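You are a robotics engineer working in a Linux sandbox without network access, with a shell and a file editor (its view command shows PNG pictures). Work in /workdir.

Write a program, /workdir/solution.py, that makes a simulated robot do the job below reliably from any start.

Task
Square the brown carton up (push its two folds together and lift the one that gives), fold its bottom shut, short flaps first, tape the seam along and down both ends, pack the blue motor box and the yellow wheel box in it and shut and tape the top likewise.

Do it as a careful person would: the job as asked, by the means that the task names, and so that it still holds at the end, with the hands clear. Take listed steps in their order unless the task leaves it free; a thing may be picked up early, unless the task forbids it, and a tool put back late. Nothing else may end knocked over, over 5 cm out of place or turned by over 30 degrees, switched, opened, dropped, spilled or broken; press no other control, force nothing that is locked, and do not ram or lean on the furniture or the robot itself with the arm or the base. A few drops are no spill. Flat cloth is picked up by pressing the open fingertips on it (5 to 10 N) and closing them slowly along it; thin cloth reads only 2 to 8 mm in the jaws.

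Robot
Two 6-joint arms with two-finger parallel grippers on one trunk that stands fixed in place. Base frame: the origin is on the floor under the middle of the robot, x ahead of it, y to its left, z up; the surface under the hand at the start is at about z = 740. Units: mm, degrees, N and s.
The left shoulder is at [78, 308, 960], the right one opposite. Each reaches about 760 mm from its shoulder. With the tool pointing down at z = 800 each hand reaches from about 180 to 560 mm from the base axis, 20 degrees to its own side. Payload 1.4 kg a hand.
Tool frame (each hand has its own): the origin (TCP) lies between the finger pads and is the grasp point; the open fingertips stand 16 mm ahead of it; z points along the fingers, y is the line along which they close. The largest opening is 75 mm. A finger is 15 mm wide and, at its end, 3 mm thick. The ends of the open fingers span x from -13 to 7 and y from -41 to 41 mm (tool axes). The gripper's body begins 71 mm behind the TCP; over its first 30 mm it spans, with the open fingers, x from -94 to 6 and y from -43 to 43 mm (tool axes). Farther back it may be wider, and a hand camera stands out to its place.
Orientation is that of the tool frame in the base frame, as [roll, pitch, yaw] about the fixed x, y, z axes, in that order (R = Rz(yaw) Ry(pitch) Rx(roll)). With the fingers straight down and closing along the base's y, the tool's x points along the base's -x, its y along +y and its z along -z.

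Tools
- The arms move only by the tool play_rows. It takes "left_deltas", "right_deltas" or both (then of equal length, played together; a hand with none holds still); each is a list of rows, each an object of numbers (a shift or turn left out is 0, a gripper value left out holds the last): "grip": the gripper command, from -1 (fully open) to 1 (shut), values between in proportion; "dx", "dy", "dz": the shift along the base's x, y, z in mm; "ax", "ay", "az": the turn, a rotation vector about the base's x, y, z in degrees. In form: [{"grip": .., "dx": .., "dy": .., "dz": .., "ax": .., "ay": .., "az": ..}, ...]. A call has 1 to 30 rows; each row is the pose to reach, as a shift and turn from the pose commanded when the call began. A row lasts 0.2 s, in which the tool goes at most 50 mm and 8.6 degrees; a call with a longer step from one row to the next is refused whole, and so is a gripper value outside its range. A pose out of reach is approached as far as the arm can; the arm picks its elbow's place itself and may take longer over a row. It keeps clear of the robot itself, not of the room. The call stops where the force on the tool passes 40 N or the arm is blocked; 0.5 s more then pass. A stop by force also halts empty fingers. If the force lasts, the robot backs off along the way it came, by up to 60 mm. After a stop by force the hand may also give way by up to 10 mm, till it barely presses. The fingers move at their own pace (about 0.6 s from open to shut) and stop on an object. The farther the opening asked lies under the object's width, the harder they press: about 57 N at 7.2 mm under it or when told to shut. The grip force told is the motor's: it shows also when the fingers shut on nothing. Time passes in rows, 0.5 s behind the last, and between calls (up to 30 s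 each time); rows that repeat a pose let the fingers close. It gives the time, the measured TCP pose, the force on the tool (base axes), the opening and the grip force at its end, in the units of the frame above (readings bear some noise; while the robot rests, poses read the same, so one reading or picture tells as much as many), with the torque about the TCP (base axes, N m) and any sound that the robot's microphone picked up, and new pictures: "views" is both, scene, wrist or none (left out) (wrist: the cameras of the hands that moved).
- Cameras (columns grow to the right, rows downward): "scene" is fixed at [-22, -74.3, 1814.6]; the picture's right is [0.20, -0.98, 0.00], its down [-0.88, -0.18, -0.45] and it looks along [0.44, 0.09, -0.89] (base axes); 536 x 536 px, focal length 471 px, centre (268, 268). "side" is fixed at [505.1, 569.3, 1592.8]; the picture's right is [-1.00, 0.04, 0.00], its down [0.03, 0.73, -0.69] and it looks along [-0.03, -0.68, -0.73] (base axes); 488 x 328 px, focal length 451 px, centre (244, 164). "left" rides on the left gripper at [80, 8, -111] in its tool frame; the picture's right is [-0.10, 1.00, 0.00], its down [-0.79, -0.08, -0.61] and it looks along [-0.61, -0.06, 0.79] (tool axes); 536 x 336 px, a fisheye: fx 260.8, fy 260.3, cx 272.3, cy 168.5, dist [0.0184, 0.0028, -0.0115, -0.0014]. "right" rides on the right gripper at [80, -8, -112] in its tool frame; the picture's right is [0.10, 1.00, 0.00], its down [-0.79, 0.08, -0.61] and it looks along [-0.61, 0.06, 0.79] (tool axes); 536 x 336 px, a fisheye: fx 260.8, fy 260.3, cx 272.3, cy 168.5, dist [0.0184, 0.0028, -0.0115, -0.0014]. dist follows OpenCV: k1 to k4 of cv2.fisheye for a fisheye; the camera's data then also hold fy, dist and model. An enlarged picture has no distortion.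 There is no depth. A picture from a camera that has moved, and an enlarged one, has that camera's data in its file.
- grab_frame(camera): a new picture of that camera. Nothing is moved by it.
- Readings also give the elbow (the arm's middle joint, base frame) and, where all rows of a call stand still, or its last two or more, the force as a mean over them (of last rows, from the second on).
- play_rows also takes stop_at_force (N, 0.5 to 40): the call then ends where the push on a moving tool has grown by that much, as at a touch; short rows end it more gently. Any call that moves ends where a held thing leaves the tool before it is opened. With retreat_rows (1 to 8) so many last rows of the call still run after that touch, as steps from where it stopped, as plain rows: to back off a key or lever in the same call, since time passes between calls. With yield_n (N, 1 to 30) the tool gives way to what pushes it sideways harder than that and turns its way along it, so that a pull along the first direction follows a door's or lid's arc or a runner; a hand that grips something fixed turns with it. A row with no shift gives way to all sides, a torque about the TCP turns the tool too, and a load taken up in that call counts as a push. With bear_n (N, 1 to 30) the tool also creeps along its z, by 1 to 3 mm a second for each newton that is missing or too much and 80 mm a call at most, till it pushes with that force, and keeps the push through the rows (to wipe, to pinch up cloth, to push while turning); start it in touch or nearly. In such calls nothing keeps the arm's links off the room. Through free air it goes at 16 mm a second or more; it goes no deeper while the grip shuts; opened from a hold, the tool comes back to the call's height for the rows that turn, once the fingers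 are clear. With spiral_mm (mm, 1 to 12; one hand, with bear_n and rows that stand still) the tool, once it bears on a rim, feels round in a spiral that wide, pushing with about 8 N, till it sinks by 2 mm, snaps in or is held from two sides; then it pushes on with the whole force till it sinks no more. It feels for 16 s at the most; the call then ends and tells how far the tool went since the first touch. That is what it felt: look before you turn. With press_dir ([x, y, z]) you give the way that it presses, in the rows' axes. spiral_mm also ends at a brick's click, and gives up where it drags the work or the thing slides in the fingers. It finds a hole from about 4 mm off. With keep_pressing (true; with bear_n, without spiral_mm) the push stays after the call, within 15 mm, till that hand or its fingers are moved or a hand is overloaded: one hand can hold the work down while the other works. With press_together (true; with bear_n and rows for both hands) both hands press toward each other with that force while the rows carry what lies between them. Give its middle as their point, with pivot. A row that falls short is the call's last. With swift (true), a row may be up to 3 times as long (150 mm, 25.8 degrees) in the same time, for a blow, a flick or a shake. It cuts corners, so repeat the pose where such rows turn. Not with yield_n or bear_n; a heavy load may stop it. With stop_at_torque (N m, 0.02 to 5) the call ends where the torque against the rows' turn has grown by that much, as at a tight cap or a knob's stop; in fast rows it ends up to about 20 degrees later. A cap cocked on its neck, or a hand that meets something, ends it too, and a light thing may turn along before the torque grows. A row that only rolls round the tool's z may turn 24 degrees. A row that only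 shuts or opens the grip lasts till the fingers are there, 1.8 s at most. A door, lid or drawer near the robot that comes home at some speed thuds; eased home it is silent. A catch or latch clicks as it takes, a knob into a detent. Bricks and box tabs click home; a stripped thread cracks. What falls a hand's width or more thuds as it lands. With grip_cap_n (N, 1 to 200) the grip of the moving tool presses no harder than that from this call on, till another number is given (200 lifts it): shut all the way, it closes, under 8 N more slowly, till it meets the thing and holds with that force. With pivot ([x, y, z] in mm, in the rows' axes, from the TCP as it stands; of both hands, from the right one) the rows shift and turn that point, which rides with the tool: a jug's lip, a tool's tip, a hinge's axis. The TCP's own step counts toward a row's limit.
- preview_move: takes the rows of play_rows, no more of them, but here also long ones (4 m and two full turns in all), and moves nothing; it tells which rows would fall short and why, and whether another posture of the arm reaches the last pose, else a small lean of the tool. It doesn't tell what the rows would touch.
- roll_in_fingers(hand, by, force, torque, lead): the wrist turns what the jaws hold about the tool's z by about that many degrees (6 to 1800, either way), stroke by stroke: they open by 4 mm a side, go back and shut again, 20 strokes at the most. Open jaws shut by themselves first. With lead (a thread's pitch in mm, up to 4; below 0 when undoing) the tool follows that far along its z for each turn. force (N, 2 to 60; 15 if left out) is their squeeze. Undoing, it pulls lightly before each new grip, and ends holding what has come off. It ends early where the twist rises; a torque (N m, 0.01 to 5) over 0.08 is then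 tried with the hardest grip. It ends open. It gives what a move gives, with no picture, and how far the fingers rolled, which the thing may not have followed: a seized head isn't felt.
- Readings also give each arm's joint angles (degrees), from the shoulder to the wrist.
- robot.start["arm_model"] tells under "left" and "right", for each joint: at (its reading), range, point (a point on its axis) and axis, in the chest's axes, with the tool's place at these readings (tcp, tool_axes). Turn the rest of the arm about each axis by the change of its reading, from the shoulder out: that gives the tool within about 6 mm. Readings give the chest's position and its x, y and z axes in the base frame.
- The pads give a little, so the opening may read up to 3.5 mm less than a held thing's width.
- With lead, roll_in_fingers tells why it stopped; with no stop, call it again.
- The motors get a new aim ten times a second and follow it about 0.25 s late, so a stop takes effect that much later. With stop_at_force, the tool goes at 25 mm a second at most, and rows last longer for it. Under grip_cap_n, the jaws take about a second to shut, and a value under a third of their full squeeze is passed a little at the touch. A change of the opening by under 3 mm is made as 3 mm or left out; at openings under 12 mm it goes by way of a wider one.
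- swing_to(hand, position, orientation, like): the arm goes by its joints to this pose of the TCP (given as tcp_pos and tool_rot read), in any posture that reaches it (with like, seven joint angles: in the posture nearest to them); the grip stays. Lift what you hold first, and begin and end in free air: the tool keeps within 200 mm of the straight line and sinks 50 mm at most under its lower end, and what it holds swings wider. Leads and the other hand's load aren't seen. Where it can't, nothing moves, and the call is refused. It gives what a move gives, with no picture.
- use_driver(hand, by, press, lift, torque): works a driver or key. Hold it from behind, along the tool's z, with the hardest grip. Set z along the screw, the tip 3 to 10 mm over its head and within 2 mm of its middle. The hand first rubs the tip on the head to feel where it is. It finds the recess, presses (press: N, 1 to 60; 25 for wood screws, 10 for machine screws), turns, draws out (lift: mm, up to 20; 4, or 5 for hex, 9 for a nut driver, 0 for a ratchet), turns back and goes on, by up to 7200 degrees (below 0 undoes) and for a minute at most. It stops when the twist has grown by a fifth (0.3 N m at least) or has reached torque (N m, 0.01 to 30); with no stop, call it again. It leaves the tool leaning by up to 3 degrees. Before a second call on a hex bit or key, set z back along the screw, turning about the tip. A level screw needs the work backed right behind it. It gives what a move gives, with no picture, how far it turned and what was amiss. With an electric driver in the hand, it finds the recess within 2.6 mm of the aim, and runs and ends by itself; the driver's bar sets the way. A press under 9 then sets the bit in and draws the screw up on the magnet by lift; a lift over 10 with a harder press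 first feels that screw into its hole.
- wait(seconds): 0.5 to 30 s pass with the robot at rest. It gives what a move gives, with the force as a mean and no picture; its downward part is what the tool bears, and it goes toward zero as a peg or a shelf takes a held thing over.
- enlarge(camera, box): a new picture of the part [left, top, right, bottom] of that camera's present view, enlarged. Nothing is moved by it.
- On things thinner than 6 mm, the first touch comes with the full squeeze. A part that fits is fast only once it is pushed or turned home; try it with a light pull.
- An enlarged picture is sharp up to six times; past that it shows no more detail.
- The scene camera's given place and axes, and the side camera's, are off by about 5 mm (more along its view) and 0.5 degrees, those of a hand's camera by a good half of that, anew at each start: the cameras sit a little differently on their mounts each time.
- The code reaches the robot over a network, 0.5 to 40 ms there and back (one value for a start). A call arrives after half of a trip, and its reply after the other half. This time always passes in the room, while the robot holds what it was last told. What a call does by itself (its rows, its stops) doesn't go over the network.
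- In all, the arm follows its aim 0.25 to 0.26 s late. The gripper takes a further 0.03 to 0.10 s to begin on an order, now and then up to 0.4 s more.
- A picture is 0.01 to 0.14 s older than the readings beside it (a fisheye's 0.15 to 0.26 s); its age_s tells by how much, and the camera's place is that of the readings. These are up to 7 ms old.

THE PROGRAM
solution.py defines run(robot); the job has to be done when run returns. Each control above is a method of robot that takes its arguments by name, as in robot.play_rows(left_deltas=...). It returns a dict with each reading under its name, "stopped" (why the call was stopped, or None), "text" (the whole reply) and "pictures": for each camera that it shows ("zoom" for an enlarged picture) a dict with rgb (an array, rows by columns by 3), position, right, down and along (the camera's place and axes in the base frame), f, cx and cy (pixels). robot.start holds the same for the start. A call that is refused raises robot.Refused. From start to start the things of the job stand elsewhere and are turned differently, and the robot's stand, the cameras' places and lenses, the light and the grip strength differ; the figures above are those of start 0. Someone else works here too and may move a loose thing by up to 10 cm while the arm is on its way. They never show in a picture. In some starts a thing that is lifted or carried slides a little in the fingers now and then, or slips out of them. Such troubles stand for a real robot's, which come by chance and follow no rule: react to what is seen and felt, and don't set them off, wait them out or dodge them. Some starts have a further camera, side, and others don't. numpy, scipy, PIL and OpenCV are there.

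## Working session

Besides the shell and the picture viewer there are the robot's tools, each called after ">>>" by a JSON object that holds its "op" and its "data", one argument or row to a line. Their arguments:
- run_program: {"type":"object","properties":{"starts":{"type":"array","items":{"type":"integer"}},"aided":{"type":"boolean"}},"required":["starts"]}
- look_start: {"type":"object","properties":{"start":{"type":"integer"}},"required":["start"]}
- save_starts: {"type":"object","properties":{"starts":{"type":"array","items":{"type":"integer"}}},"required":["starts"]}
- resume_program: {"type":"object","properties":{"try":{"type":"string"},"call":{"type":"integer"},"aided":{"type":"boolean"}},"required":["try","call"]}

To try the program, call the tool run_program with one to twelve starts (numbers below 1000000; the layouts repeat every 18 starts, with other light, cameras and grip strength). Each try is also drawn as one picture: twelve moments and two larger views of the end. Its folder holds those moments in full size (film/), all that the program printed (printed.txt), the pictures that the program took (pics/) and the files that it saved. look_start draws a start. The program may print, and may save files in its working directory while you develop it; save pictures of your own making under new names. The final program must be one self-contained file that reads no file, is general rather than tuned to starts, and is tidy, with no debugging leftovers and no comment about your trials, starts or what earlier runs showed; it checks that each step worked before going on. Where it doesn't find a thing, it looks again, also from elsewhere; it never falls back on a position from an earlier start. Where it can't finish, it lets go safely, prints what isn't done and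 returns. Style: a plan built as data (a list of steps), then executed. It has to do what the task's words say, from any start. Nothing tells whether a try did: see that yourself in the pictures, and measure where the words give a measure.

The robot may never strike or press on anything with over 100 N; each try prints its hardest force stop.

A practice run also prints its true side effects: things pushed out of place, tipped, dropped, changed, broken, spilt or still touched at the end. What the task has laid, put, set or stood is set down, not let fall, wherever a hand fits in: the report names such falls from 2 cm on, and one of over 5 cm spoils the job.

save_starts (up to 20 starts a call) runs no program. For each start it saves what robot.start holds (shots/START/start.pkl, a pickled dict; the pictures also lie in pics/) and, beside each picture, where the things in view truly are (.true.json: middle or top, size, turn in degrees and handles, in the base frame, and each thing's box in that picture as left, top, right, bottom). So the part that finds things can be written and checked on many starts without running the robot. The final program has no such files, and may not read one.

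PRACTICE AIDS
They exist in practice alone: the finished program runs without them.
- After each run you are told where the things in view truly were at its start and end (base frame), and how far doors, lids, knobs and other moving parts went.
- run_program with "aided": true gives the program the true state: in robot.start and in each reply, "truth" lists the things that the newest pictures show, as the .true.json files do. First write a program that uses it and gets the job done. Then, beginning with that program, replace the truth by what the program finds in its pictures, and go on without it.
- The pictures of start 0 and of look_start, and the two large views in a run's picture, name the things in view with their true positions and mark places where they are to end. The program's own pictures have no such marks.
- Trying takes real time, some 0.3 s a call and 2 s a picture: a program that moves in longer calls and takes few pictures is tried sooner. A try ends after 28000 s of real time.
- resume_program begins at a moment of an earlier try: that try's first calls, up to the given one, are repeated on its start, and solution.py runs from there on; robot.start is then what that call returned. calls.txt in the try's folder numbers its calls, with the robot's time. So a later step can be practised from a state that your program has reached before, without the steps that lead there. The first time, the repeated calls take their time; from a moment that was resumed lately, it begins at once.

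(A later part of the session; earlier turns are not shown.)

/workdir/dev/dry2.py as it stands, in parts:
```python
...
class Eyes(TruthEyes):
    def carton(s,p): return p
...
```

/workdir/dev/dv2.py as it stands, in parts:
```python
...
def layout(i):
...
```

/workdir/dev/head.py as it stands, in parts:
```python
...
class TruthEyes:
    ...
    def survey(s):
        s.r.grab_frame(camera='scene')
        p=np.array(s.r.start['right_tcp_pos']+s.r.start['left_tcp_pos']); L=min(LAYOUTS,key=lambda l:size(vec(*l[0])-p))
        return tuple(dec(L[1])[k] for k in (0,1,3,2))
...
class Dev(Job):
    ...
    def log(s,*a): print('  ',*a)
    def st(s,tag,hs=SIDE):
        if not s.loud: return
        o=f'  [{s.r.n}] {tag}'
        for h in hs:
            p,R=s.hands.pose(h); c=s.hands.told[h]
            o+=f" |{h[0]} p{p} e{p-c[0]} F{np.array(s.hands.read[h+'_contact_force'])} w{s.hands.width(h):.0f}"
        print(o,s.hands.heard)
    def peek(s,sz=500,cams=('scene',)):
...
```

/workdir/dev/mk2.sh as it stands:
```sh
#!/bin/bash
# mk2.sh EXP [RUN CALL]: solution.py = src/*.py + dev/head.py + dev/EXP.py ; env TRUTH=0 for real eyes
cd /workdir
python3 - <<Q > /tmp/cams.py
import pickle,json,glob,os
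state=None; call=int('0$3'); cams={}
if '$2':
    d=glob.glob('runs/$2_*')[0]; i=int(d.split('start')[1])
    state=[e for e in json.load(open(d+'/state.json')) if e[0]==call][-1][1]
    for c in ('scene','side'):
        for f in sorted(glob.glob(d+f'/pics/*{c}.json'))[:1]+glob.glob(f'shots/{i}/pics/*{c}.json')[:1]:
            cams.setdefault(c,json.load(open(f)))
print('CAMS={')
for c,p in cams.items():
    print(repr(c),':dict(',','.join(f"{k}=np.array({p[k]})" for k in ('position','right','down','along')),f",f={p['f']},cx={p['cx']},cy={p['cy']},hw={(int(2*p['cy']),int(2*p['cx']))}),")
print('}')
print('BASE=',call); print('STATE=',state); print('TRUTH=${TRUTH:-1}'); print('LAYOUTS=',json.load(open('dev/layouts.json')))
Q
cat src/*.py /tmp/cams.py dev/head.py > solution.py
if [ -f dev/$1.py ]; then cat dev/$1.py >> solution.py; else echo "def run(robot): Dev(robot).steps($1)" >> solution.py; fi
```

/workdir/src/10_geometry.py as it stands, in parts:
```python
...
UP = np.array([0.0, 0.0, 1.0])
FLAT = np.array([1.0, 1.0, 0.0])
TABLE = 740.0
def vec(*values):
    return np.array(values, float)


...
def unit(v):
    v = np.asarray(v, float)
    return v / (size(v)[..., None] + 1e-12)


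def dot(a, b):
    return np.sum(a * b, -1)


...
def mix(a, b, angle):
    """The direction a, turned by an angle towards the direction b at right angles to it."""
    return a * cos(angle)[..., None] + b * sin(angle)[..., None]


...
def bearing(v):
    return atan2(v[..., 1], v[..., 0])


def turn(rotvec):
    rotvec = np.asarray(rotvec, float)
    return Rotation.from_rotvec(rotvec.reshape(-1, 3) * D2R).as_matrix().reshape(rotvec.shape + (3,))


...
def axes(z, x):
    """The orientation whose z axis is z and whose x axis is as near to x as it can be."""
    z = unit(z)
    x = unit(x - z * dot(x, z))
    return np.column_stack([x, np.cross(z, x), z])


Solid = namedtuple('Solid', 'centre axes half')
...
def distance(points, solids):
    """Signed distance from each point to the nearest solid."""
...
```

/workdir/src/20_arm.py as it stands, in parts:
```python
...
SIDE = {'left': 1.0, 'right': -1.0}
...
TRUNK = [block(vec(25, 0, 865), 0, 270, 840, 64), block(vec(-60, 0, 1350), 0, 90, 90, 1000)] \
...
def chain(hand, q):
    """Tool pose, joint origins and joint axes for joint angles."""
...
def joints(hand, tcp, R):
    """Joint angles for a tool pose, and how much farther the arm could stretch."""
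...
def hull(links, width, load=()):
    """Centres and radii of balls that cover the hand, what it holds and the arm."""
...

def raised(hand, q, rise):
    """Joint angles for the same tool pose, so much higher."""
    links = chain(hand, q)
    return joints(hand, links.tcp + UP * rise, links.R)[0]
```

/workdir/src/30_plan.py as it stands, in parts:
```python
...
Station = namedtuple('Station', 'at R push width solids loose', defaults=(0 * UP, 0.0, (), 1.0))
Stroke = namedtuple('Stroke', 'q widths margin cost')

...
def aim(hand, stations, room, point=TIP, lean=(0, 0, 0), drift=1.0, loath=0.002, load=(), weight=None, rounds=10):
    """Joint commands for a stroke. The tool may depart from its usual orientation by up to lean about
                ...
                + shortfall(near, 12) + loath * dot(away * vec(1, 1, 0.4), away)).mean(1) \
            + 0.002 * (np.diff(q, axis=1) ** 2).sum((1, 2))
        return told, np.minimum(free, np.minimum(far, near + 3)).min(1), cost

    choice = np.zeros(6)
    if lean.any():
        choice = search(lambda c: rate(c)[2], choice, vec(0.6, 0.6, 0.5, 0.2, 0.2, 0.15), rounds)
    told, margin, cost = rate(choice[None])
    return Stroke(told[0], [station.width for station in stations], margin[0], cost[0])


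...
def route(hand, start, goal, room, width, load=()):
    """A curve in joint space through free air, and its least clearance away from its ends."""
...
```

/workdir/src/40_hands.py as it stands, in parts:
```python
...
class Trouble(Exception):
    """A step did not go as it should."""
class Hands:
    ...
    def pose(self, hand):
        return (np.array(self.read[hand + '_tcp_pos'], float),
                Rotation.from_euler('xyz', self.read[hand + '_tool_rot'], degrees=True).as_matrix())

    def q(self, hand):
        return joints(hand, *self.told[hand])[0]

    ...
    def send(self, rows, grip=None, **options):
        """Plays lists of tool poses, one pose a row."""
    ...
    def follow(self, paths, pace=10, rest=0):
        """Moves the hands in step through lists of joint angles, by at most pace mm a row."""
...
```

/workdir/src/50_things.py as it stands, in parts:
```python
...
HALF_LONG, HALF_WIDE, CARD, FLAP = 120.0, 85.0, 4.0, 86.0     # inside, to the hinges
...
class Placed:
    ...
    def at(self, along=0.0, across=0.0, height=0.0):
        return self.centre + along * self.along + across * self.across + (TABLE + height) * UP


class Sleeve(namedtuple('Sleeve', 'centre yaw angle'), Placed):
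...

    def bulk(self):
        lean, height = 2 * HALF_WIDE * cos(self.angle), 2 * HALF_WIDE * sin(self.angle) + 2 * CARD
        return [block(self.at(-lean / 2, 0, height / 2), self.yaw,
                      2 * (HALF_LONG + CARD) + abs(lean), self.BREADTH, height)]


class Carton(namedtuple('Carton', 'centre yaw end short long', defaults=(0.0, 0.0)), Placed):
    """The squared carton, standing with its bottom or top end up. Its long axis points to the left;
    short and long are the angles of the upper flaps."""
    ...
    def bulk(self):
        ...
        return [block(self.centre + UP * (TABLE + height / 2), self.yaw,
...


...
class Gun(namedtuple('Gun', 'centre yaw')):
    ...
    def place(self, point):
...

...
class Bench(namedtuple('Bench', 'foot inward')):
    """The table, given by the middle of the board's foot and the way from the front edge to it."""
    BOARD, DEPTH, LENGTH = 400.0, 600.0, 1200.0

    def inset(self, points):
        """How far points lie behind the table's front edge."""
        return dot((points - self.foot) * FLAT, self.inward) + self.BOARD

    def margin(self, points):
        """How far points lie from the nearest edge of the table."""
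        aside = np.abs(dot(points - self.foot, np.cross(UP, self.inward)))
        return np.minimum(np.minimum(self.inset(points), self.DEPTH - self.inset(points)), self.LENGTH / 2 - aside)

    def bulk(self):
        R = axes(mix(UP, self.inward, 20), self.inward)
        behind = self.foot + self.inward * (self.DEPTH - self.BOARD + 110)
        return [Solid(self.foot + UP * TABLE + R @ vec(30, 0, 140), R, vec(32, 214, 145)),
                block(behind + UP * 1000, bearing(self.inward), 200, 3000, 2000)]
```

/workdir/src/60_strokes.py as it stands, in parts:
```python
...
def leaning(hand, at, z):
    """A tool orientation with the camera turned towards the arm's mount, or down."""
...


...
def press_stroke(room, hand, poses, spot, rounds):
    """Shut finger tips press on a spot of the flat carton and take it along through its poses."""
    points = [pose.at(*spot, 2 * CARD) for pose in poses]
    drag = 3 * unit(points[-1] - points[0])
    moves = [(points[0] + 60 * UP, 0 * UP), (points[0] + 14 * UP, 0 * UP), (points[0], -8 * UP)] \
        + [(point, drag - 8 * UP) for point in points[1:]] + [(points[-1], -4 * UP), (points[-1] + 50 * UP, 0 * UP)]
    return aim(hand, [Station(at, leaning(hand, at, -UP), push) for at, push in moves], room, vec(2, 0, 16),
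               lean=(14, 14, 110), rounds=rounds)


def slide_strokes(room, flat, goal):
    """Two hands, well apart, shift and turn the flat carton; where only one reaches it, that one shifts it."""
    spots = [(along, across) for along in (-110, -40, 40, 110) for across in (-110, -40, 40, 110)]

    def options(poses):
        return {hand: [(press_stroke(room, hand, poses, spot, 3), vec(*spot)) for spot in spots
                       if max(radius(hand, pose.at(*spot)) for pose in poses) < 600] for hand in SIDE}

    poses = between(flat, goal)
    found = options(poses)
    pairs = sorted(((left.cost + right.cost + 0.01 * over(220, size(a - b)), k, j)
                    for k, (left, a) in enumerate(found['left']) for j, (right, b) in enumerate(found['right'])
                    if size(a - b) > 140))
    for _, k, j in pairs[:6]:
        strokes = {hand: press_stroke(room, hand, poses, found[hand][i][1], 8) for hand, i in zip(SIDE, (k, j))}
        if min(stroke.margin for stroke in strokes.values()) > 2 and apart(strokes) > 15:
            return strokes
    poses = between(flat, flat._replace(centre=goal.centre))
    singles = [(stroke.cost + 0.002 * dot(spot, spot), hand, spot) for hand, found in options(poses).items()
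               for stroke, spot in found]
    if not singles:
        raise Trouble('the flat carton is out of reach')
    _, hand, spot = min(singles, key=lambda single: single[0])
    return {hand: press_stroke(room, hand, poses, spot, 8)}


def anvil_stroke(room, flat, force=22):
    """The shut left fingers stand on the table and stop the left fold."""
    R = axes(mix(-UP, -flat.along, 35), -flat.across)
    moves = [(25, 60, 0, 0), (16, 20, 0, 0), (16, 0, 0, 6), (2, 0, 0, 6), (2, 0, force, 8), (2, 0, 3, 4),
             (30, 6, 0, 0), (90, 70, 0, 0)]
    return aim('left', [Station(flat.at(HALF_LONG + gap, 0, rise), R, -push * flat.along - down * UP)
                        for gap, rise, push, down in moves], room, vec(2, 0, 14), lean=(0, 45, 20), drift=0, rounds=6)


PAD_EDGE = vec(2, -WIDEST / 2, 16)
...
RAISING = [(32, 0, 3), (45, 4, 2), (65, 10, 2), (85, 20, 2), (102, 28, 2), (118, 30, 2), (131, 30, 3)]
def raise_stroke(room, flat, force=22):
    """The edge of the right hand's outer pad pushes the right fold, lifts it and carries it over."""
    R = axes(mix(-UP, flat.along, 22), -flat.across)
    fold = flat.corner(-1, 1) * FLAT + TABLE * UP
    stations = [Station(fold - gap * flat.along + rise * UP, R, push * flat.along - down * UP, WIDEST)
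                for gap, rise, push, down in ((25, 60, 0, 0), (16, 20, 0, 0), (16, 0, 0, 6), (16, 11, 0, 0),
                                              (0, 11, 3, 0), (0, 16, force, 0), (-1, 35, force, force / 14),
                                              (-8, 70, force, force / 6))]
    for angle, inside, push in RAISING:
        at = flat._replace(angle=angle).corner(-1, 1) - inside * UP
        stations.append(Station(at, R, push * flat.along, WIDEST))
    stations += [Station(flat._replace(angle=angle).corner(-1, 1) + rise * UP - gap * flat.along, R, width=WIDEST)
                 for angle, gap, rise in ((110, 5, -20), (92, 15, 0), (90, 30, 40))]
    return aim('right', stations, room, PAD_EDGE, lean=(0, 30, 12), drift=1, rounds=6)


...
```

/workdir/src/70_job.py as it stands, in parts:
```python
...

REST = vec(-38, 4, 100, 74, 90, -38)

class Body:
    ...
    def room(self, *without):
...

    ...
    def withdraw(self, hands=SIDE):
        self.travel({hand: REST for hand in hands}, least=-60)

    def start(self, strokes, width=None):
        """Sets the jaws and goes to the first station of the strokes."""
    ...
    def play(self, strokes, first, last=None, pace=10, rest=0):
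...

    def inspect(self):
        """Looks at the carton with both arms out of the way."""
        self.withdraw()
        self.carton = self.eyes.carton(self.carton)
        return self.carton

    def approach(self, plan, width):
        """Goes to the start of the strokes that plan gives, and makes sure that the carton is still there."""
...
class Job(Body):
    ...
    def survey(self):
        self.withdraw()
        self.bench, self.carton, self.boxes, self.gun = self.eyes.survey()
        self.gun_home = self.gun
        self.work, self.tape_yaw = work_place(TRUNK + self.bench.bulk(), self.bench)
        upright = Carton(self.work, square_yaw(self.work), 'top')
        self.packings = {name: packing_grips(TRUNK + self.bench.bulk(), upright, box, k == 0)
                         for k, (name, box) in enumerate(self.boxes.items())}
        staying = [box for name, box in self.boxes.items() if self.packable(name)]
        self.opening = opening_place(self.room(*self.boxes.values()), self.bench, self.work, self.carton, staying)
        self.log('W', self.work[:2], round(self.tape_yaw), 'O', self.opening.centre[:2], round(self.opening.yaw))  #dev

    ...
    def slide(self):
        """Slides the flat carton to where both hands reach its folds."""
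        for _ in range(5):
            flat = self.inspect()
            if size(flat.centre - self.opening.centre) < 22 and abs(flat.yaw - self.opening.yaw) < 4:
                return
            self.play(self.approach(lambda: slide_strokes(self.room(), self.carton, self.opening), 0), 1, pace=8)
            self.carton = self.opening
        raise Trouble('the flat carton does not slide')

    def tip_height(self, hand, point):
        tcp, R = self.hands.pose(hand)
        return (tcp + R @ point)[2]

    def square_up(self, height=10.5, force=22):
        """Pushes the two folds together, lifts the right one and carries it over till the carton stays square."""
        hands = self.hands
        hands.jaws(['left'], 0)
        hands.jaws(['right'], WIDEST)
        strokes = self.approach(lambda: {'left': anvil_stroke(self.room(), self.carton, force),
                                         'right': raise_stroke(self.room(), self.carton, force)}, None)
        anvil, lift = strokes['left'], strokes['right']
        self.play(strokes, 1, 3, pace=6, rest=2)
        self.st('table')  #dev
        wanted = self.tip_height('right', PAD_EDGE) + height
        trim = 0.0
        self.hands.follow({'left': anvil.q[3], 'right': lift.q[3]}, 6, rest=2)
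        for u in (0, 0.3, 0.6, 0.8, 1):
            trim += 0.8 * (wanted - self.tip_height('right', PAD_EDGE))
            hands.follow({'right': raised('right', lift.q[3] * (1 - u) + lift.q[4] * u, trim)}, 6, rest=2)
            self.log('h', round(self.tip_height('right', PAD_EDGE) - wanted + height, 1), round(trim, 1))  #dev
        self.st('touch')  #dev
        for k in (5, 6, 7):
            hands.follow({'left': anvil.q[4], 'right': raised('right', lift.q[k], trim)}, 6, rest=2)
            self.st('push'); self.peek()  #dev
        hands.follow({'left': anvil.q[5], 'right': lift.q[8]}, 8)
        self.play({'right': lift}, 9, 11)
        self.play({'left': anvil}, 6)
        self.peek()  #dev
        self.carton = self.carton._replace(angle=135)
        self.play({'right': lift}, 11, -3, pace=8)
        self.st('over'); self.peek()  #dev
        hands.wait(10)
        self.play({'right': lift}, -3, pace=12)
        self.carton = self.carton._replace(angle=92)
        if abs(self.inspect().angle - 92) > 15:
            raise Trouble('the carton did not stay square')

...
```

View /workdir/v/a.png

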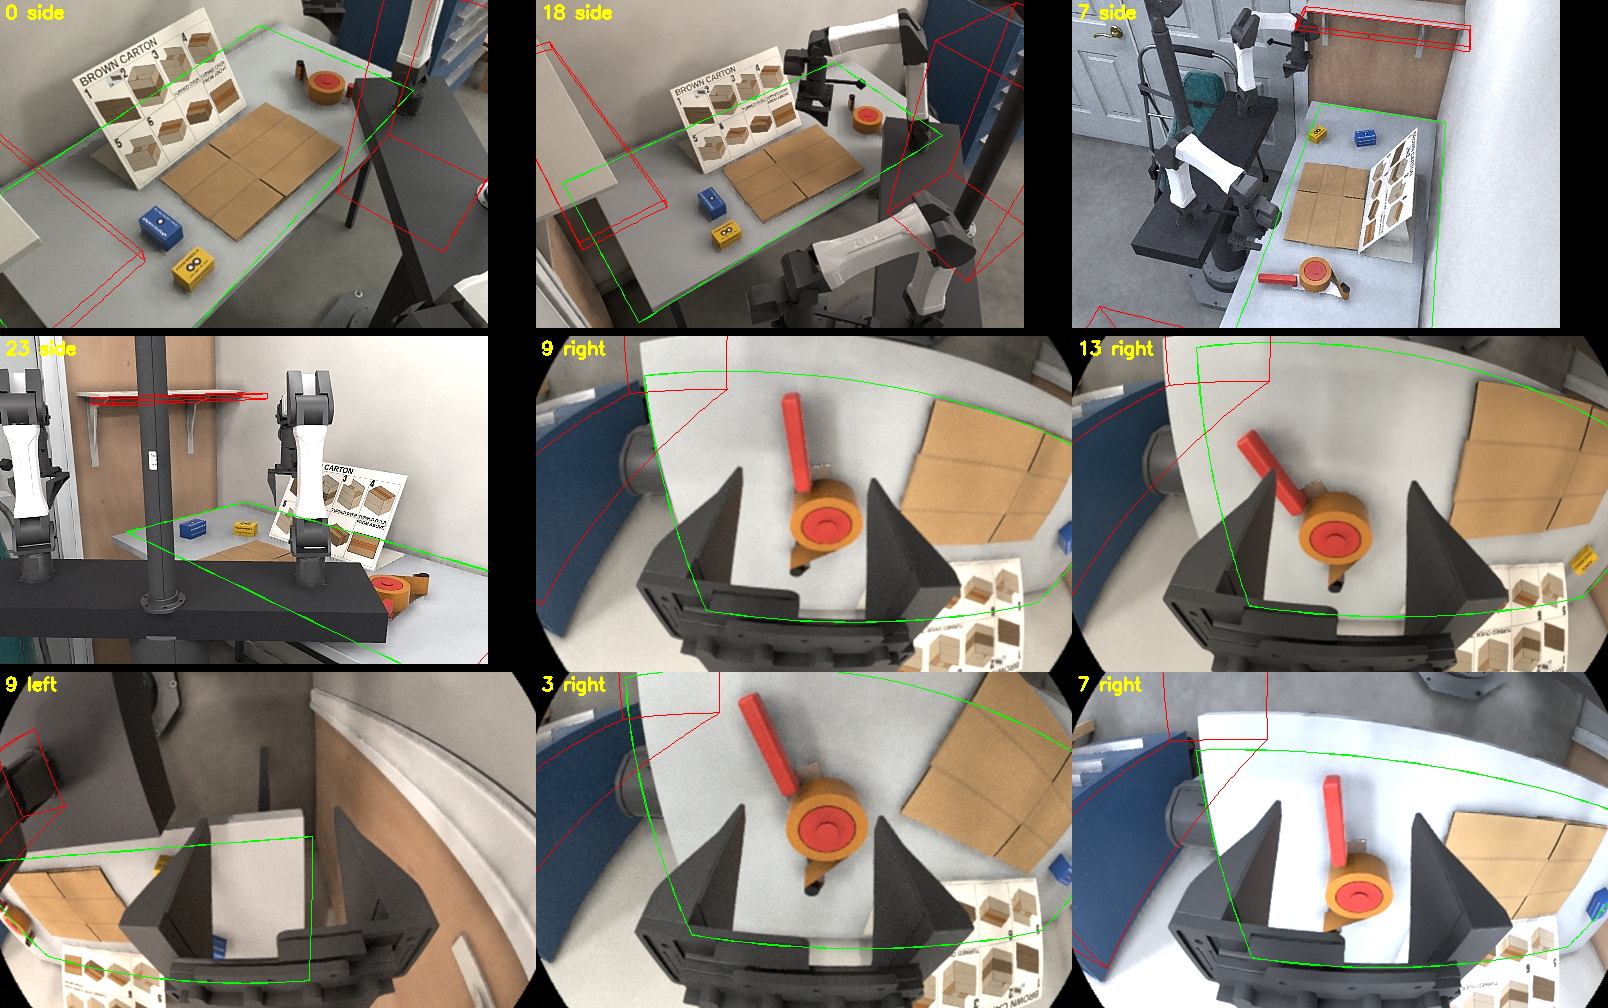

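```bash
cd /workdir; python3 - <<'E'
p='src/50_things.py'; s=open(p).read()
a=s.index("    def bulk(self):\n        R = axes(mix(UP, self.inward, 20)")
s=s[:a]+'''    def bulk(self):
        R = axes(mix(UP, self.inward, 20), self.inward)
        level = turn(UP * bearing(self.inward))
        return [Solid(self.foot + UP * TABLE + R @ vec(30, 0, 140), R, vec(32, 214, 145))] \\
            + [Solid(self.foot + level @ (vec(*low) + high) / 2, level, (vec(*high) - low) / 2) for low, high in self.AROUND]


'''
s=s.replace('''    BOARD, DEPTH, LENGTH = 400.0, 600.0, 1200.0
''','''    BOARD, DEPTH, LENGTH = 400.0, 600.0, 1200.0
    # From the board's foot, inward and to the left: back wall, left wall, its shelf and brackets, cabinet.
    AROUND = (((210, -1500, 0), (400, 1500, 2000)), ((-1500, 630, 0), (400, 900, 2000)),
              ((-465, 515, 1215), (200, 700, 1260)), ((-420, 580, 1030), (200, 700, 1215)),
              ((-700, -1200, 0), (200, -790, 2000)))
''')
open(p,'w').write(s)
p='src/70_job.py'; s=open(p).read()
s=s.replace("REST = vec(-38, 4, 100, 74, 90, -38)","REST = {'left': vec(-6, -4, 106, 78, 90, -6), 'right': vec(-38, 0, 104, 76, 90, -38)}")
s=s.replace("{hand: REST for hand in hands}","{hand: REST[hand] for hand in hands}")
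s=s.replace('''        self.withdraw()
        self.bench, self.carton, self.boxes, self.gun = self.eyes.survey()
''','''        self.bench, self.carton, self.boxes, self.gun = self.eyes.survey()
        self.withdraw()
''')
open(p,'w').write(s)
p='dev/head.py'; s=open(p).read()
s=s.replace("        if not s.loud: return\n        at=","        if not s.loud or s.carton is None: return\n        at=")
open(p,'w').write(s)
E
python3 - <<'E'
exec(open('/workdir/dev/dv2.py').read())
print([chain(h,REST[h]).tcp for h in SIDE])
for i in range(18):
    b=layout(i)[0]; s=start(i); o=[]
    for h in SIDE:
        q=joints(h,np.array(s[h+'_tcp_pos']),Rotation.from_euler('xyz',s[h+'_tool_rot'],degrees=True).as_matrix())[0]
        for qq in (q,REST[h]):
            c,r=hull(chain(h,qq),75); o.append(round((distance(c,b.bulk()+TRUNK)-r).min()))
        o.append(round(route(h,q,REST[h],b.bulk()+TRUNK,75)[1]))
    print(i,o,end='; ')
E
bash dev/mk2.sh "15,loud=(3,)"; python3 dev/dry2.py "[9]" | tail -2
```

```text
[array([267.8, 326.5, 991. ]), array([ 230. , -467.6,  982.8])]
0 [68, 68, 68, 68, 68, 68]; 1 [64, 68, 68, 67, 68, 67]; 2 [68, 68, 68, 66, 68, 66]; 3 [57, 68, 65, 67, 68, 67]; 4 [59, 44, 48, 67, 68, 68]; 5 [68, 68, 68, 65, 68, 66]; 6 [67, 68, 68, 68, 68, 68]; 7 [-16, 68, 38, 67, 68, 68]; 8 [64, 68, 68, 68, 68, 68]; 9 [-22, 68, 38, 67, 68, 68]; 10 [48, 68, 56, 68, 68, 68]; 11 [68, 68, 68, 59, 68, 52]; 12 [47, 68, 55, 59, 68, 58]; 13 [15, 68, 41, 67, 68, 67]; 14 [10, 67, 39, 63, 68, 64]; 15 [68, 68, 68, 68, 68, 68]; 16 [68, 68, 68, 59, 68, 60]; 17 [67, 68, 67, 52, 68, 55]; [202] end
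dry ok 20 s
```

>>> {"op": "run_program", "data": {
  "starts": [9],
  "aided": true
}}

```text
start 9: the program ran to its end; ended at 132 s after 42 calls; force stops 0; side effects: none; picture: runs/053_start9/film.png
truly, at the start (base frame, mm): blue motor box middle [545.0, 365.0, 764.0], turned -132.0 degrees; brown carton inside top [385.0, 85.0, 828.0], turned -90.0 degrees; yellow wheel box middle [311.0, 380.0, 760.0], turned 75.0 degrees; red tape gun middle [454.0, -346.0, 769.0], turned 10.0 degrees; brown carton right bottom flap middle [340.0, -120.0, 745.0], turned to -0.0 degrees (shut 90.0, open 0.0); brown carton right wall middle [430.0, -120.0, 745.0], turned to 2.0 degrees (shut 90.0, open 0.0); brown carton back bottom flap middle [336.0, -85.0, 752.0], turned to 0.0 degrees (shut 90.0, open 0.0); brown carton back wall middle [430.0, -85.0, 752.0], turned to 178.0 degrees (shut 90.0, open 0.0); brown carton right top flap middle [520.0, -120.0, 745.0], turned to -0.0 degrees (shut 90.0, open 0.0); brown carton back top flap middle [524.0, -85.0, 752.0], turned to 0.0 degrees (shut 90.0, open 0.0)
truly, at the end (base frame, mm): blue motor box middle [545.0, 365.0, 764.0], turned -132.0 degrees; brown carton inside top [384.0, 86.0, 829.0], turned -89.0 degrees; yellow wheel box middle [311.0, 380.0, 760.0], turned 75.0 degrees; brown carton back bottom flap middle [337.0, -84.0, 751.0], turned to 0.5 degrees (shut 90.0, open 0.0); brown carton left bottom flap middle [338.0, 121.0, 749.0], turned to 0.0 degrees (shut 90.0, open 0.0); brown carton front bottom flap middle [335.0, 86.0, 742.0], turned to 0.1 degrees (shut 90.0, open 0.0); brown carton right bottom flap middle [341.0, -119.0, 745.0], turned to -0.1 degrees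 (shut 90.0, open 0.0); brown carton left wall middle [428.0, 122.0, 749.0], turned to 2.0 degrees (shut 90.0, open 0.0); brown carton back wall middle [431.0, -83.0, 752.0], turned to 178.0 degrees (shut 90.0, open 0.0); brown carton right wall middle [431.0, -118.0, 745.0], turned to 2.0 degrees (shut 90.0, open 0.0); brown carton left top flap middle [518.0, 123.0, 749.0], turned to 0.0 degrees (shut 90.0, open 0.0); brown carton front top flap middle [522.0, 88.0, 742.0], turned to 0.0 degrees (shut 90.0, open 0.0); brown carton back top flap middle [524.0, -82.0, 752.0], turned to 0.0 degrees (shut 90.0, open 0.0); brown carton right top flap middle [521.0, -117.0, 745.0], turned to -0.0 degrees (shut 90.0, open 0.0); red tape gun middle [454.0, -346.0, 769.0], turned 10.0 degrees; leaflet middle [729.0, 0.0, 873.0], turned -90.0 degrees
truly, parts that move: brown carton right bottom flap turns from 90 (shut) to 0 (open) degrees: -0 at the start, -0.1 to -0 on the way, -0.1 at the end; brown carton right wall turns from 90 (shut) to 0 (open) degrees: 2 at the start, 2 to 2 on the way, 2 at the end; brown carton back bottom flap turns from 90 (shut) to 0 (open) degrees: 0 at the start, 0 to 0.5 on the way, 0.5 at the end; brown carton back wall turns from 90 (shut) to 0 (open) degrees: 178 at the start, 178 to 178 on the way, 178 at the end; brown carton right top flap turns from 90 (shut) to 0 (open) degrees: -0 at the start, -0 to -0 on the way, -0 at the end; brown carton back top flap turns from 90 (shut) to 0 (open) degrees: 0 at the start, 0 to 0 on the way, 0 at the end; brown carton left bottom flap turns from 90 (shut) to 0 (open) degrees: 0 at the start, 0 to 0 on the way, 0 at the end; brown carton front bottom flap turns from 90 (shut) to 0 (open) degrees: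 0 at the start, 0 to 0.1 on the way, 0.1 at the end
[0] 0 find the things
   W [450. -10.] 139 O [420. 110.] 98
[3] 1 clear the work place
[3] 2 bring the flat carton within reach
  [4] saw [430.  85.] [90, 2] w 2/- B 0/0/0/- T 0/-/0/-
   margins {'l': (38, 1), 'r': (32, 0)}
  [12] saw [429.  86.] [90, 2] w 2/- B 0/0/0/- T 0/-/0/-
   margins {'l': (39, 1), 'r': (32, 0)}
  [20] saw [429.  86.] [90, 2] w 2/- B 0/0/0/- T 0/-/0/-
   margins {'l': (39, 1), 'r': (32, 0)}
  [28] saw [430.  86.] [91, 2] w 2/- B 0/0/0/- T 0/-/0/-
   margins {'l': (39, 1), 'r': (32, 0)}
  [36] saw [429.  87.] [91, 2] w 2/- B 0/0/0/- T 0/-/0/-
   margins {'l': (40, 1), 'r': (32, 0)}
TROUBLE the flat carton does not slide ['Traceback (most recent call last):', '    try: getattr(s,f.__name__)(*a)', '  File "solution.py", line 1095, in slide']
  [41] now |l p[367. 212. 813.] e[ 0.  1. -1.] F[ 2.  1. -3.] w0 |r p[329. -15. 813.] e[ 0. -2. -1.] F[-1.  0. -2.] w0 
     x1 [429.  87.] 91 w 2/2 B 0/0/0/0 T 0/0/0/0
```

```bash
cd /workdir; cat > dev/h1.py <<'E'
def run(robot):
    j=Dev(robot); H=j.hands
    for k,goal in enumerate((j.opening._replace(centre=j.opening.centre+vec(0,60,0)),)):
        s=slide_strokes(j.room(),j.carton,goal); j.start(s,0)
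        print([np.round(chain(h,s[h].q[2]).R[:,2],2).tolist() for h in s])
        for i in range(1,len(s['left'].q)):
            j.play(s,i,i+1,pace=8,rest=2); j.st('s%d'%i)
            if 2<=i<len(s['left'].q)-1: j.peek(cams=['side'])
E
bash dev/mk2.sh h1 053 3
```

```text
(no output)
```

>>> {"op": "resume_program", "data": {
  "try": "053_start9",
  "call": 3,
  "aided": true
}}

```text
start 9: the program ran to its end; ended at 32 s after 13 calls; force stops 0; side effects: none; picture: runs/054_start9/film.png
truly, at the start (base frame, mm): blue motor box middle [545.0, 365.0, 764.0], turned -132.0 degrees; brown carton inside top [385.0, 85.0, 828.0], turned -90.0 degrees; yellow wheel box middle [311.0, 380.0, 760.0], turned 75.0 degrees; red tape gun middle [454.0, -346.0, 769.0], turned 10.0 degrees; brown carton right bottom flap middle [340.0, -120.0, 745.0], turned to -0.0 degrees (shut 90.0, open 0.0); brown carton right wall middle [430.0, -120.0, 745.0], turned to 2.0 degrees (shut 90.0, open 0.0); brown carton back bottom flap middle [336.0, -85.0, 752.0], turned to 0.0 degrees (shut 90.0, open 0.0); brown carton back wall middle [430.0, -85.0, 752.0], turned to 178.0 degrees (shut 90.0, open 0.0); brown carton right top flap middle [520.0, -120.0, 745.0], turned to -0.0 degrees (shut 90.0, open 0.0); brown carton back top flap middle [524.0, -85.0, 752.0], turned to 0.0 degrees (shut 90.0, open 0.0)
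truly, at the end (base frame, mm): blue motor box middle [545.0, 365.0, 764.0], turned -132.0 degrees; brown carton inside top [396.0, 128.0, 829.0], turned -95.0 degrees; yellow wheel box middle [311.0, 380.0, 760.0], turned 75.0 degrees; brown carton back bottom flap middle [333.0, -37.0, 751.0], turned to 0.5 degrees (shut 90.0, open 0.0); brown carton front bottom flap middle [347.0, 132.0, 742.0], turned to 0.1 degrees (shut 90.0, open 0.0); brown carton right bottom flap middle [334.0, -73.0, 745.0], turned to -0.1 degrees (shut 90.0, open 0.0); brown carton left wall middle [443.0, 159.0, 749.0], turned to 2.0 degrees (shut 90.0, open 0.0); brown carton left bottom flap middle [354.0, 167.0, 749.0], turned to 0.0 degrees (shut 90.0, open 0.0); brown carton back wall middle [427.0, -45.0, 752.0], turned to 178.0 degrees (shut 90.0, open 0.0); brown carton right wall middle [424.0, -80.0, 745.0], turned to 2.0 degrees (shut 90.0, open 0.0); brown carton left top flap middle [533.0, 152.0, 749.0], turned to 0.0 degrees (shut 90.0, open 0.0); brown carton front top flap middle [534.0, 117.0, 742.0], turned to 0.0 degrees (shut 90.0, open 0.0); brown carton back top flap middle [520.0, -53.0, 752.0], turned to 0.0 degrees (shut 90.0, open 0.0); brown carton right top flap middle [514.0, -87.0, 745.0], turned to -0.0 degrees (shut 90.0, open 0.0); leaflet middle [729.0, 0.0, 873.0], turned -90.0 degrees; red tape gun middle [454.0, -346.0, 769.0], turned 10.0 degrees
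truly, parts that move: brown carton right bottom flap turns from 90 (shut) to 0 (open) degrees: -0 at the start, -0.2 to -0 on the way, -0.1 at the end; brown carton right wall turns from 90 (shut) to 0 (open) degrees: 2 at the start, 2 to 2 on the way, 2 at the end; brown carton back bottom flap turns from 90 (shut) to 0 (open) degrees: 0 at the start, 0 to 0.6 on the way, 0.5 at the end; brown carton back wall turns from 90 (shut) to 0 (open) degrees: 178 at the start, 178 to 178 on the way, 178 at the end; brown carton right top flap turns from 90 (shut) to 0 (open) degrees: -0 at the start, -0 to -0 on the way, -0 at the end; brown carton back top flap turns from 90 (shut) to 0 (open) degrees: 0 at the start, 0 to 0 on the way, 0 at the end; brown carton left bottom flap turns from 90 (shut) to 0 (open) degrees: 0 at the start, 0 to 0 on the way, 0 at the end; brown carton front bottom flap turns from 90 (shut) to 0 (open) degrees: 0 at the start, 0 to 0.1 on the way, 0.1 at the end
   margins {'l': (29, 1), 'r': (32, 1)}
[[0.02, -0.01, -1.0], [0.02, 0.02, -1.0]]
  [7] s1 |l p[472. 194. 778.] e[ 1. -1. -0.] F[-1.  0.  1.] w0 |r p[322. -23. 778.] e[ 1.  1. -0.] F[-0. -1.  1.] w0 
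  [8] s2 |l p[469. 194. 762.] e[-0. -1.  6.] F[-1.  2. 11.] w0 |r p[320. -25. 769.] e[ 1.  1. 11.] F[ 2.  2. 22.] w0 
     x1 [430.  85.] 90 w 2/2 B 0/0/0/0 T 0/0/0/0 
  [10] s3 |l p[454. 246. 756.] e[ 1. -2. -0.] F[ 1. -1.  1.] w0 |r p[319. -16. 770.] e[ -7. -37.  12.] F[ 3. -5. 18.] w0 
     x2 [429.  88.] 90 w 2/2 B 0/0/0/0 T 0/0/0/0 
  [12] s4 |l p[441. 291. 756.] e[ 0. -1. -1.] F[ 2. -0. -2.] w0 |r p[320.  18. 770.] e[ -9. -37.  13.] F[-2. -8. 17.] w0 
     x3 [434. 118.] 88 w 2/2 B 0/0/0/0 T 0/0/0/0 
  [14] s5 |l p[447. 283. 760.] e[ 1.  0. -0.] F[-3.  1.  0.] w0 |r p[320.  16. 770.] e[ -6. -27.  10.] F[ 2. -1. 16.] w0 
     x4 [434. 118.] 88 w 2/2 B 0/0/0/0 T 0/0/0/0 
  [16] s6 |l p[446. 284. 814.] e[0. 1. 0.] F[-2. -0.  0.] w0 |r p[328.  44. 813.] e[ 1. -1. -1.] F[-0.  0.  1.] w0
```

```bash
cd /workdir; python3 - <<'E'
def sub(p,*pairs):
    s=open(p).read()
    for a,b in zip(pairs[::2],pairs[1::2]):
        assert s.count(a)==1,(p,a,s.count(a)); s=s.replace(a,b)
    open(p,'w').write(s)
open('/workdir/dev/ed.py','w').write('''def sub(p,*pairs):
    p='/workdir/'+p; s=open(p).read()
    for a,b in zip(pairs[::2],pairs[1::2]):
        assert s.count(a)==1,(p,a,s.count(a)); s=s.replace(a,b)
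    open(p,'w').write(s)
def cut(p,a,b,new):
    p='/workdir/'+p; s=open(p).read(); assert s.count(a)==1,(a,s.count(a)); i=s.index(a); j=s.index(b,i+1) if b else len(s); open(p,'w').write(s[:i]+new+s[j:])
''')
exec(open('/workdir/dev/ed.py').read())
sub('src/30_plan.py',"'q widths margin cost'","'q at point widths margin cost'","Stroke(told[0], [","Stroke(told[0], at, point, [")
cut('src/20_arm.py','def raised(',None,'''def moved(hand, q, by):
    """Joint angles for the same tool pose, shifted."""
    links = chain(hand, q)
    return joints(hand, links.tcp + by, links.R)[0]


''')
sub('src/40_hands.py','''    def q(self, hand):''','''    def place(self, hand, point):
        tcp, R = self.pose(hand)
        return tcp + R @ point

    def lag(self, hand):
        return self.pose(hand)[0] - self.told[hand][0]

    def q(self, hand):''')
cut('src/60_strokes.py','    points = [pose.at(*spot, 2 * CARD)','    return aim(hand, [Station(at, leaning(hand, at, -UP), push)','''    points = [pose.at(*spot, np.interp(spot[0], (-50, 120), (14, 8))) for pose in poses]
    moves = [(points[0] + 50 * UP, 0 * UP), (points[0] + 12 * UP, 0 * UP), (points[0], -6 * UP)] \\
        + [(point, 3 * unit(point - last) - 6 * UP) for last, point in zip(points, points[1:])] \\
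        + [(points[-1] + 50 * UP, 0 * UP)]
''')
sub('src/60_strokes.py',"for along in (-110, -40, 40, 110) for across in (-110, -40, 40, 110)]","for along in (-115, -50, 20, 85) for across in (-100, -35, 35, 100)]")
cut('src/70_job.py',"            self.play(self.approach(lambda: slide_strokes","            self.carton = self.opening",'''            strokes = self.approach(lambda: slide_strokes(self.room(), self.carton, self.opening), 0)
            self.play(strokes, 1, 2)
            last = len(next(iter(strokes.values())).q) - 2
            trims = {hand: 0 * UP for hand in strokes}
            for k in [2, *range(2, last + 1), last, last]:
                hands.follow({hand: moved(hand, s.q[k], trims[hand]) for hand, s in strokes.items()}, 8, rest=2)
                for hand, s in strokes.items():
                    behind = (s.at[k] - hands.place(hand, s.point)) * FLAT
                    trims[hand] = trims[hand] + 0.7 * behind + 0.7 * (hands.lag(hand)[2] - 4.5) * UP
                self.st('slide', strokes)  #dev
            hands.send({hand: [hands.pose(hand)] * 2 for hand in strokes})
            self.play(strokes, -1)
''')
cut('src/70_job.py',"    def tip_height","    def square_up","")
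s=open('src/70_job.py').read()
s=s.replace("self.tip_height('right', PAD_EDGE)","hands.place('right', PAD_EDGE)[2]").replace("raised('right', lift.q[3] * (1 - u) + lift.q[4] * u, trim)","moved('right', lift.q[3] * (1 - u) + lift.q[4] * u, trim * UP)").replace("raised('right', lift.q[k], trim)","moved('right', lift.q[k], trim * UP)")
s=s.replace('''reach its folds."""
''','''reach its folds."""
        hands = self.hands
''')
open('src/70_job.py','w').write(s)
E
bash dev/mk2.sh "15,loud=(2,3)"; python3 dev/dry2.py "[9]" | tail -2
```

```text
[209] end
dry ok 21 s
```

>>> {"op": "run_program", "data": {
  "starts": [9],
  "aided": true
}}

```text
start 9: the program ran to its end; ended at 112 s after 49 calls; force stops 0; side effects: none; picture: runs/055_start9/film.png
truly, at the start (base frame, mm): blue motor box middle [545.0, 365.0, 764.0], turned -132.0 degrees; brown carton inside top [385.0, 85.0, 828.0], turned -90.0 degrees; yellow wheel box middle [311.0, 380.0, 760.0], turned 75.0 degrees; red tape gun middle [454.0, -346.0, 769.0], turned 10.0 degrees; brown carton right bottom flap middle [340.0, -120.0, 745.0], turned to -0.0 degrees (shut 90.0, open 0.0); brown carton right wall middle [430.0, -120.0, 745.0], turned to 2.0 degrees (shut 90.0, open 0.0); brown carton back bottom flap middle [336.0, -85.0, 752.0], turned to 0.0 degrees (shut 90.0, open 0.0); brown carton back wall middle [430.0, -85.0, 752.0], turned to 178.0 degrees (shut 90.0, open 0.0); brown carton right top flap middle [520.0, -120.0, 745.0], turned to -0.0 degrees (shut 90.0, open 0.0); brown carton back top flap middle [524.0, -85.0, 752.0], turned to 0.0 degrees (shut 90.0, open 0.0)
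truly, at the end (base frame, mm): brown carton middle [427.0, 69.0, 742.0], turned -84.0 degrees; blue motor box middle [545.0, 365.0, 764.0], turned -132.0 degrees; brown carton inside top [382.0, 64.0, 828.0], turned -84.0 degrees; yellow wheel box middle [311.0, 380.0, 760.0], turned 75.0 degrees; brown carton left bottom flap middle [333.0, 94.0, 749.0], turned to 0.0 degrees (shut 90.0, open 0.0); red tape gun middle [454.0, -346.0, 769.0], turned 10.0 degrees; brown carton left wall middle [423.0, 104.0, 749.0], turned to 2.0 degrees (shut 90.0, open 0.0); brown carton front bottom flap middle [333.0, 59.0, 742.0], turned to 0.1 degrees (shut 90.0, open 0.0); brown carton left top flap middle [512.0, 114.0, 749.0], turned to 0.0 degrees (shut 90.0, open 0.0); brown carton right bottom flap middle [359.0, -144.0, 745.0], turned to -0.0 degrees (shut 90.0, open 0.0); brown carton front top flap middle [520.0, 79.0, 742.0], turned to 0.1 degrees (shut 90.0, open 0.0); brown carton back bottom flap middle [352.0, -110.0, 751.0], turned to 0.4 degrees (shut 90.0, open 0.0)
truly, parts that move: brown carton right bottom flap turns from 90 (shut) to 0 (open) degrees: -0 at the start, -0.1 to -0 on the way, -0 at the end; brown carton right wall turns from 90 (shut) to 0 (open) degrees: 2 at the start, 2 to 2 on the way, 2 at the end; brown carton back bottom flap turns from 90 (shut) to 0 (open) degrees: 0 at the start, 0 to 0.5 on the way, 0.4 at the end; brown carton back wall turns from 90 (shut) to 0 (open) degrees: 178 at the start, 178 to 178 on the way, 178 at the end; brown carton right top flap turns from 90 (shut) to 0 (open) degrees: -0 at the start, -0 to -0 on the way, -0 at the end; brown carton back top flap turns from 90 (shut) to 0 (open) degrees: 0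 at the start, 0 to 0 on the way, 0 at the end; brown carton left bottom flap turns from 90 (shut) to 0 (open) degrees: 0 at the start, 0 to 0 on the way, 0 at the end; brown carton front bottom flap turns from 90 (shut) to 0 (open) degrees: 0 at the start, 0 to 0.1 on the way, 0.1 at the end
[0] 0 find the things
   W [450. -10.] 139 O [420. 110.] 98
[3] 1 clear the work place
[3] 2 bring the flat carton within reach
  [4] saw [430.  85.] [90, 2] w 2/- B 0/0/0/- T 0/-/0/-
   margins {'l': (33, 1), 'r': (32, 0)}
  [10] slide |l p[464. 170. 764.] e[-0. -1.  5.] F[0. 0. 7.] w0 |r p[332. -28. 770.] e[0. 1. 5.] F[4. 3. 9.] w0 
  [11] slide |l p[465. 170. 764.] e[-1. -1.  5.] F[-4.  2.  6.] w0 |r p[332. -28. 770.] e[1. 1. 5.] F[2. 3. 8.] w0 
  [12] slide |l p[450. 196. 763.] e[ 14. -12.   3.] F[ 5. -4. 10.] w0 |r p[338. -17. 771.] e[-10. -10.   4.] F[-3. -4.  6.] w0 
  [13] slide |l p[449. 196. 763.] e[ 18. -14.   4.] F[ 5. -4. 11.] w0 |r p[338. -17. 771.] e[-10.  -9.   4.] F[-4. -3.  5.] w0 
  [14] slide |l p[446. 198. 763.] e[ 19. -13.   4.] F[ 5. -4. 11.] w0 |r p[340. -17. 771.] e[-10.  -9.   4.] F[-3. -3.  5.] w0 
  [19] saw [425. 105.] [96, 2] w 2/- B 0/0/0/- T 0/-/0/-
[19] 3 square the carton up
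   margins {'l': (24, 2), 'r': (18, 3)}
  [25] table |l p[411. 252. 755.] e[-0. -3. 11.] F[-2.  5. 17.] w0 |r p[ 453. -173.  768.] e[0. 1. 5.] F[ 1. -0. 11.] w75 
   h 11.2 0.1
   h 11.3 -0.5
   h 11.0 -1.1
   h 11.4 -1.5
   h 10.9 -2.3
  [31] touch |l p[409. 248. 754.] e[-3.  8. 11.] F[ 1. 14. 25.] w0 |r p[ 451. -149.  780.] e[-0. -2. -1.] F[ 3.  0. -1.] w75 
  [32] push |l p[412. 200. 764.] e[-2.  1. -1.] F[-2.  2. -0.] w0 |r p[442. -99. 808.] e[-1. -0. -1.] F[ 1.  0. -1.] w75 
     x1 [426.  69.] 96 w 2/2 B 0/0/0/0 T 0/0/0/0 2
  [34] push |l p[412. 200. 764.] e[-2.  1. -1.] F[-0. -0. -1.] w0 |r p[441. -98. 824.] e[ 1.  1. -1.] F[ 3. -0. -2.] w75 
     x2 [426.  69.] 96 w 2/2 B 0/0/0/0 T 0/0/0/0 2
  [36] push |l p[412. 200. 764.] e[-2.  1. -1.] F[ 0.  0. -0.] w0 |r p[438. -93. 856.] e[-0.  0. -3.] F[ 0. -0. -2.] w75 
     x3 [426.  69.] 96 w 2/2 B 0/0/0/0 T 0/0/0/0 2
     x4 [427.  69.] 96 w 2/2 B 0/0/0/0 T 0/0/0/0 0
  [42] over |l p[404. 320. 821.] e[-1. -2. -1.] F[ 1. -1. -1.] w0 |r p[418. 134. 877.] e[ 0. -1.  1.] F[-0. -2.  2.] w75 
     x5 [427.  69.] 96 w 2/2 B 0/0/0/0 T 0/0/0/0 0
  [48] saw [427.  69.] [96, 2] w 2/- B 0/0/0/0 T 0/-/0/-
TROUBLE the carton did not stay square ['Traceback (most recent call last):', '    try: getattr(s,f.__name__)(*a)', '  File "solution.py", line 1148, in square_up']
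  [48] now |l p[269. 327. 990.] e[ 2.  0. -1.] F[1. 1. 0.] w0 |r p[ 229. -468.  985.] e[-1. -1.  2.] F[-2.  2. -2.] w75 
     x6 [427.  69.] 96 w 2/- B 0/0/0/0 T 0/-/0/- 0
```

```bash
cd /workdir; python3 - <<'E'
exec(open('/workdir/dev/ed.py').read())
cut('src/60_strokes.py',"    moves = [(25, 60, 0, 0), (16, 20, 0, 0), (16, 0, 0, 6), (2, 0, 0, 6)","    return aim('left', [Station(flat.at(HALF_LONG + gap",'''    moves = [(25, 60, 0, 0), (16, 22, 0, 0), (14, 3, 0, 10), (14, 3, 0.4 * force, 12), (14, 3, 0.75 * force, 14),
             (14, 3, 0.75 * force, 14), (14, 3, 0.75 * force, 14), (14, 3, 2, 8), (35, 12, 0, 0), (100, 70, 0, 0)]
''')
cut('src/60_strokes.py',"                for gap, rise, push, down in ((25, 60, 0, 0), (16, 20, 0, 0), (16, 0, 0, 6), (16, 11","    for angle, inside, push in RAISING",'''                for gap, rise, push, down in ((25, 60, 0, 0), (14, 20, 0, 0), (14, 0, 0, 5), (14, 11, 0, 0),
                                              (0, 16, force / 2, 0), (0, 23, force, 0), (-1, 42, force, force / 14),
                                              (-8, 76, force, force / 6))]
''')
cut('src/70_job.py',"        self.st('table')  #dev","        self.carton = self.carton._replace(angle=135)",'''        self.st('table')  #dev
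        along = self.carton.along
        wanted = hands.place('right', PAD_EDGE)[2] + height
        trim = 0 * UP
        for _ in range(16):
            hands.follow({'right': moved('right', lift.q[3], trim)}, 6, rest=2)
            tip = hands.place('right', PAD_EDGE)
            print('   h %.1f/%.0f' % (tip[2] - wanted + height, -dot(hands.lag('right'), along)), end='')  #dev
            if -dot(hands.lag('right'), along) > 10:
                break
            trim = trim + 5 * along + 0.8 * (wanted - tip[2]) * UP
        else:
            raise Trouble('the finger missed the fold')
        self.st('touch')  #dev
        trim = along * dot(tip - lift.at[4], along) + UP * (wanted - TABLE - 11)
        lift = lift._replace(q=moved('right', lift.q, trim))
        for k in (4, 5, 6, 7):
            hands.follow({'left': anvil.q[k - 1], 'right': lift.q[k]}, 6, rest=2)
            self.st('push'); self.log('span', round(dot(hands.place('left', anvil.point) - hands.place('right', PAD_EDGE), along), 1)); self.peek()  #dev
        hands.follow({'left': anvil.q[7], 'right': lift.q[8]}, 8)
        self.play({'right': lift}, 9, 11)
        self.play({'left': anvil}, 8)
        self.peek()  #dev
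''')
sub('src/20_arm.py',"    return joints(hand, links.tcp + by, links.R)[0]","    return joints(hand, links.tcp + by, links.R)[0]")
E
bash dev/mk2.sh "15,loud=(3,)" 055 19; python3 dev/dry2.py "[9]" | tail -4
```

```text
[19] 3 square the carton up
   margins {'l': (24, 2), 'r': (20, 3)}
   h 16.2/-0   h 11.6/-0   h 10.7/-0   h 10.5/-0   h 10.5/-0   h 10.5/-0   h 10.5/-0   h 10.5/-0   h 10.5/-0   h 10.5/-0   h 10.5/-0   h 10.5/-0   h 10.5/-0   h 10.5/-0   h 10.5/-0   h 10.5/-0TROUBLE the finger missed the fold ['Traceback (most recent call last):', '  File "<string>", line 1137, in square_up']
dry ok 0 s
```

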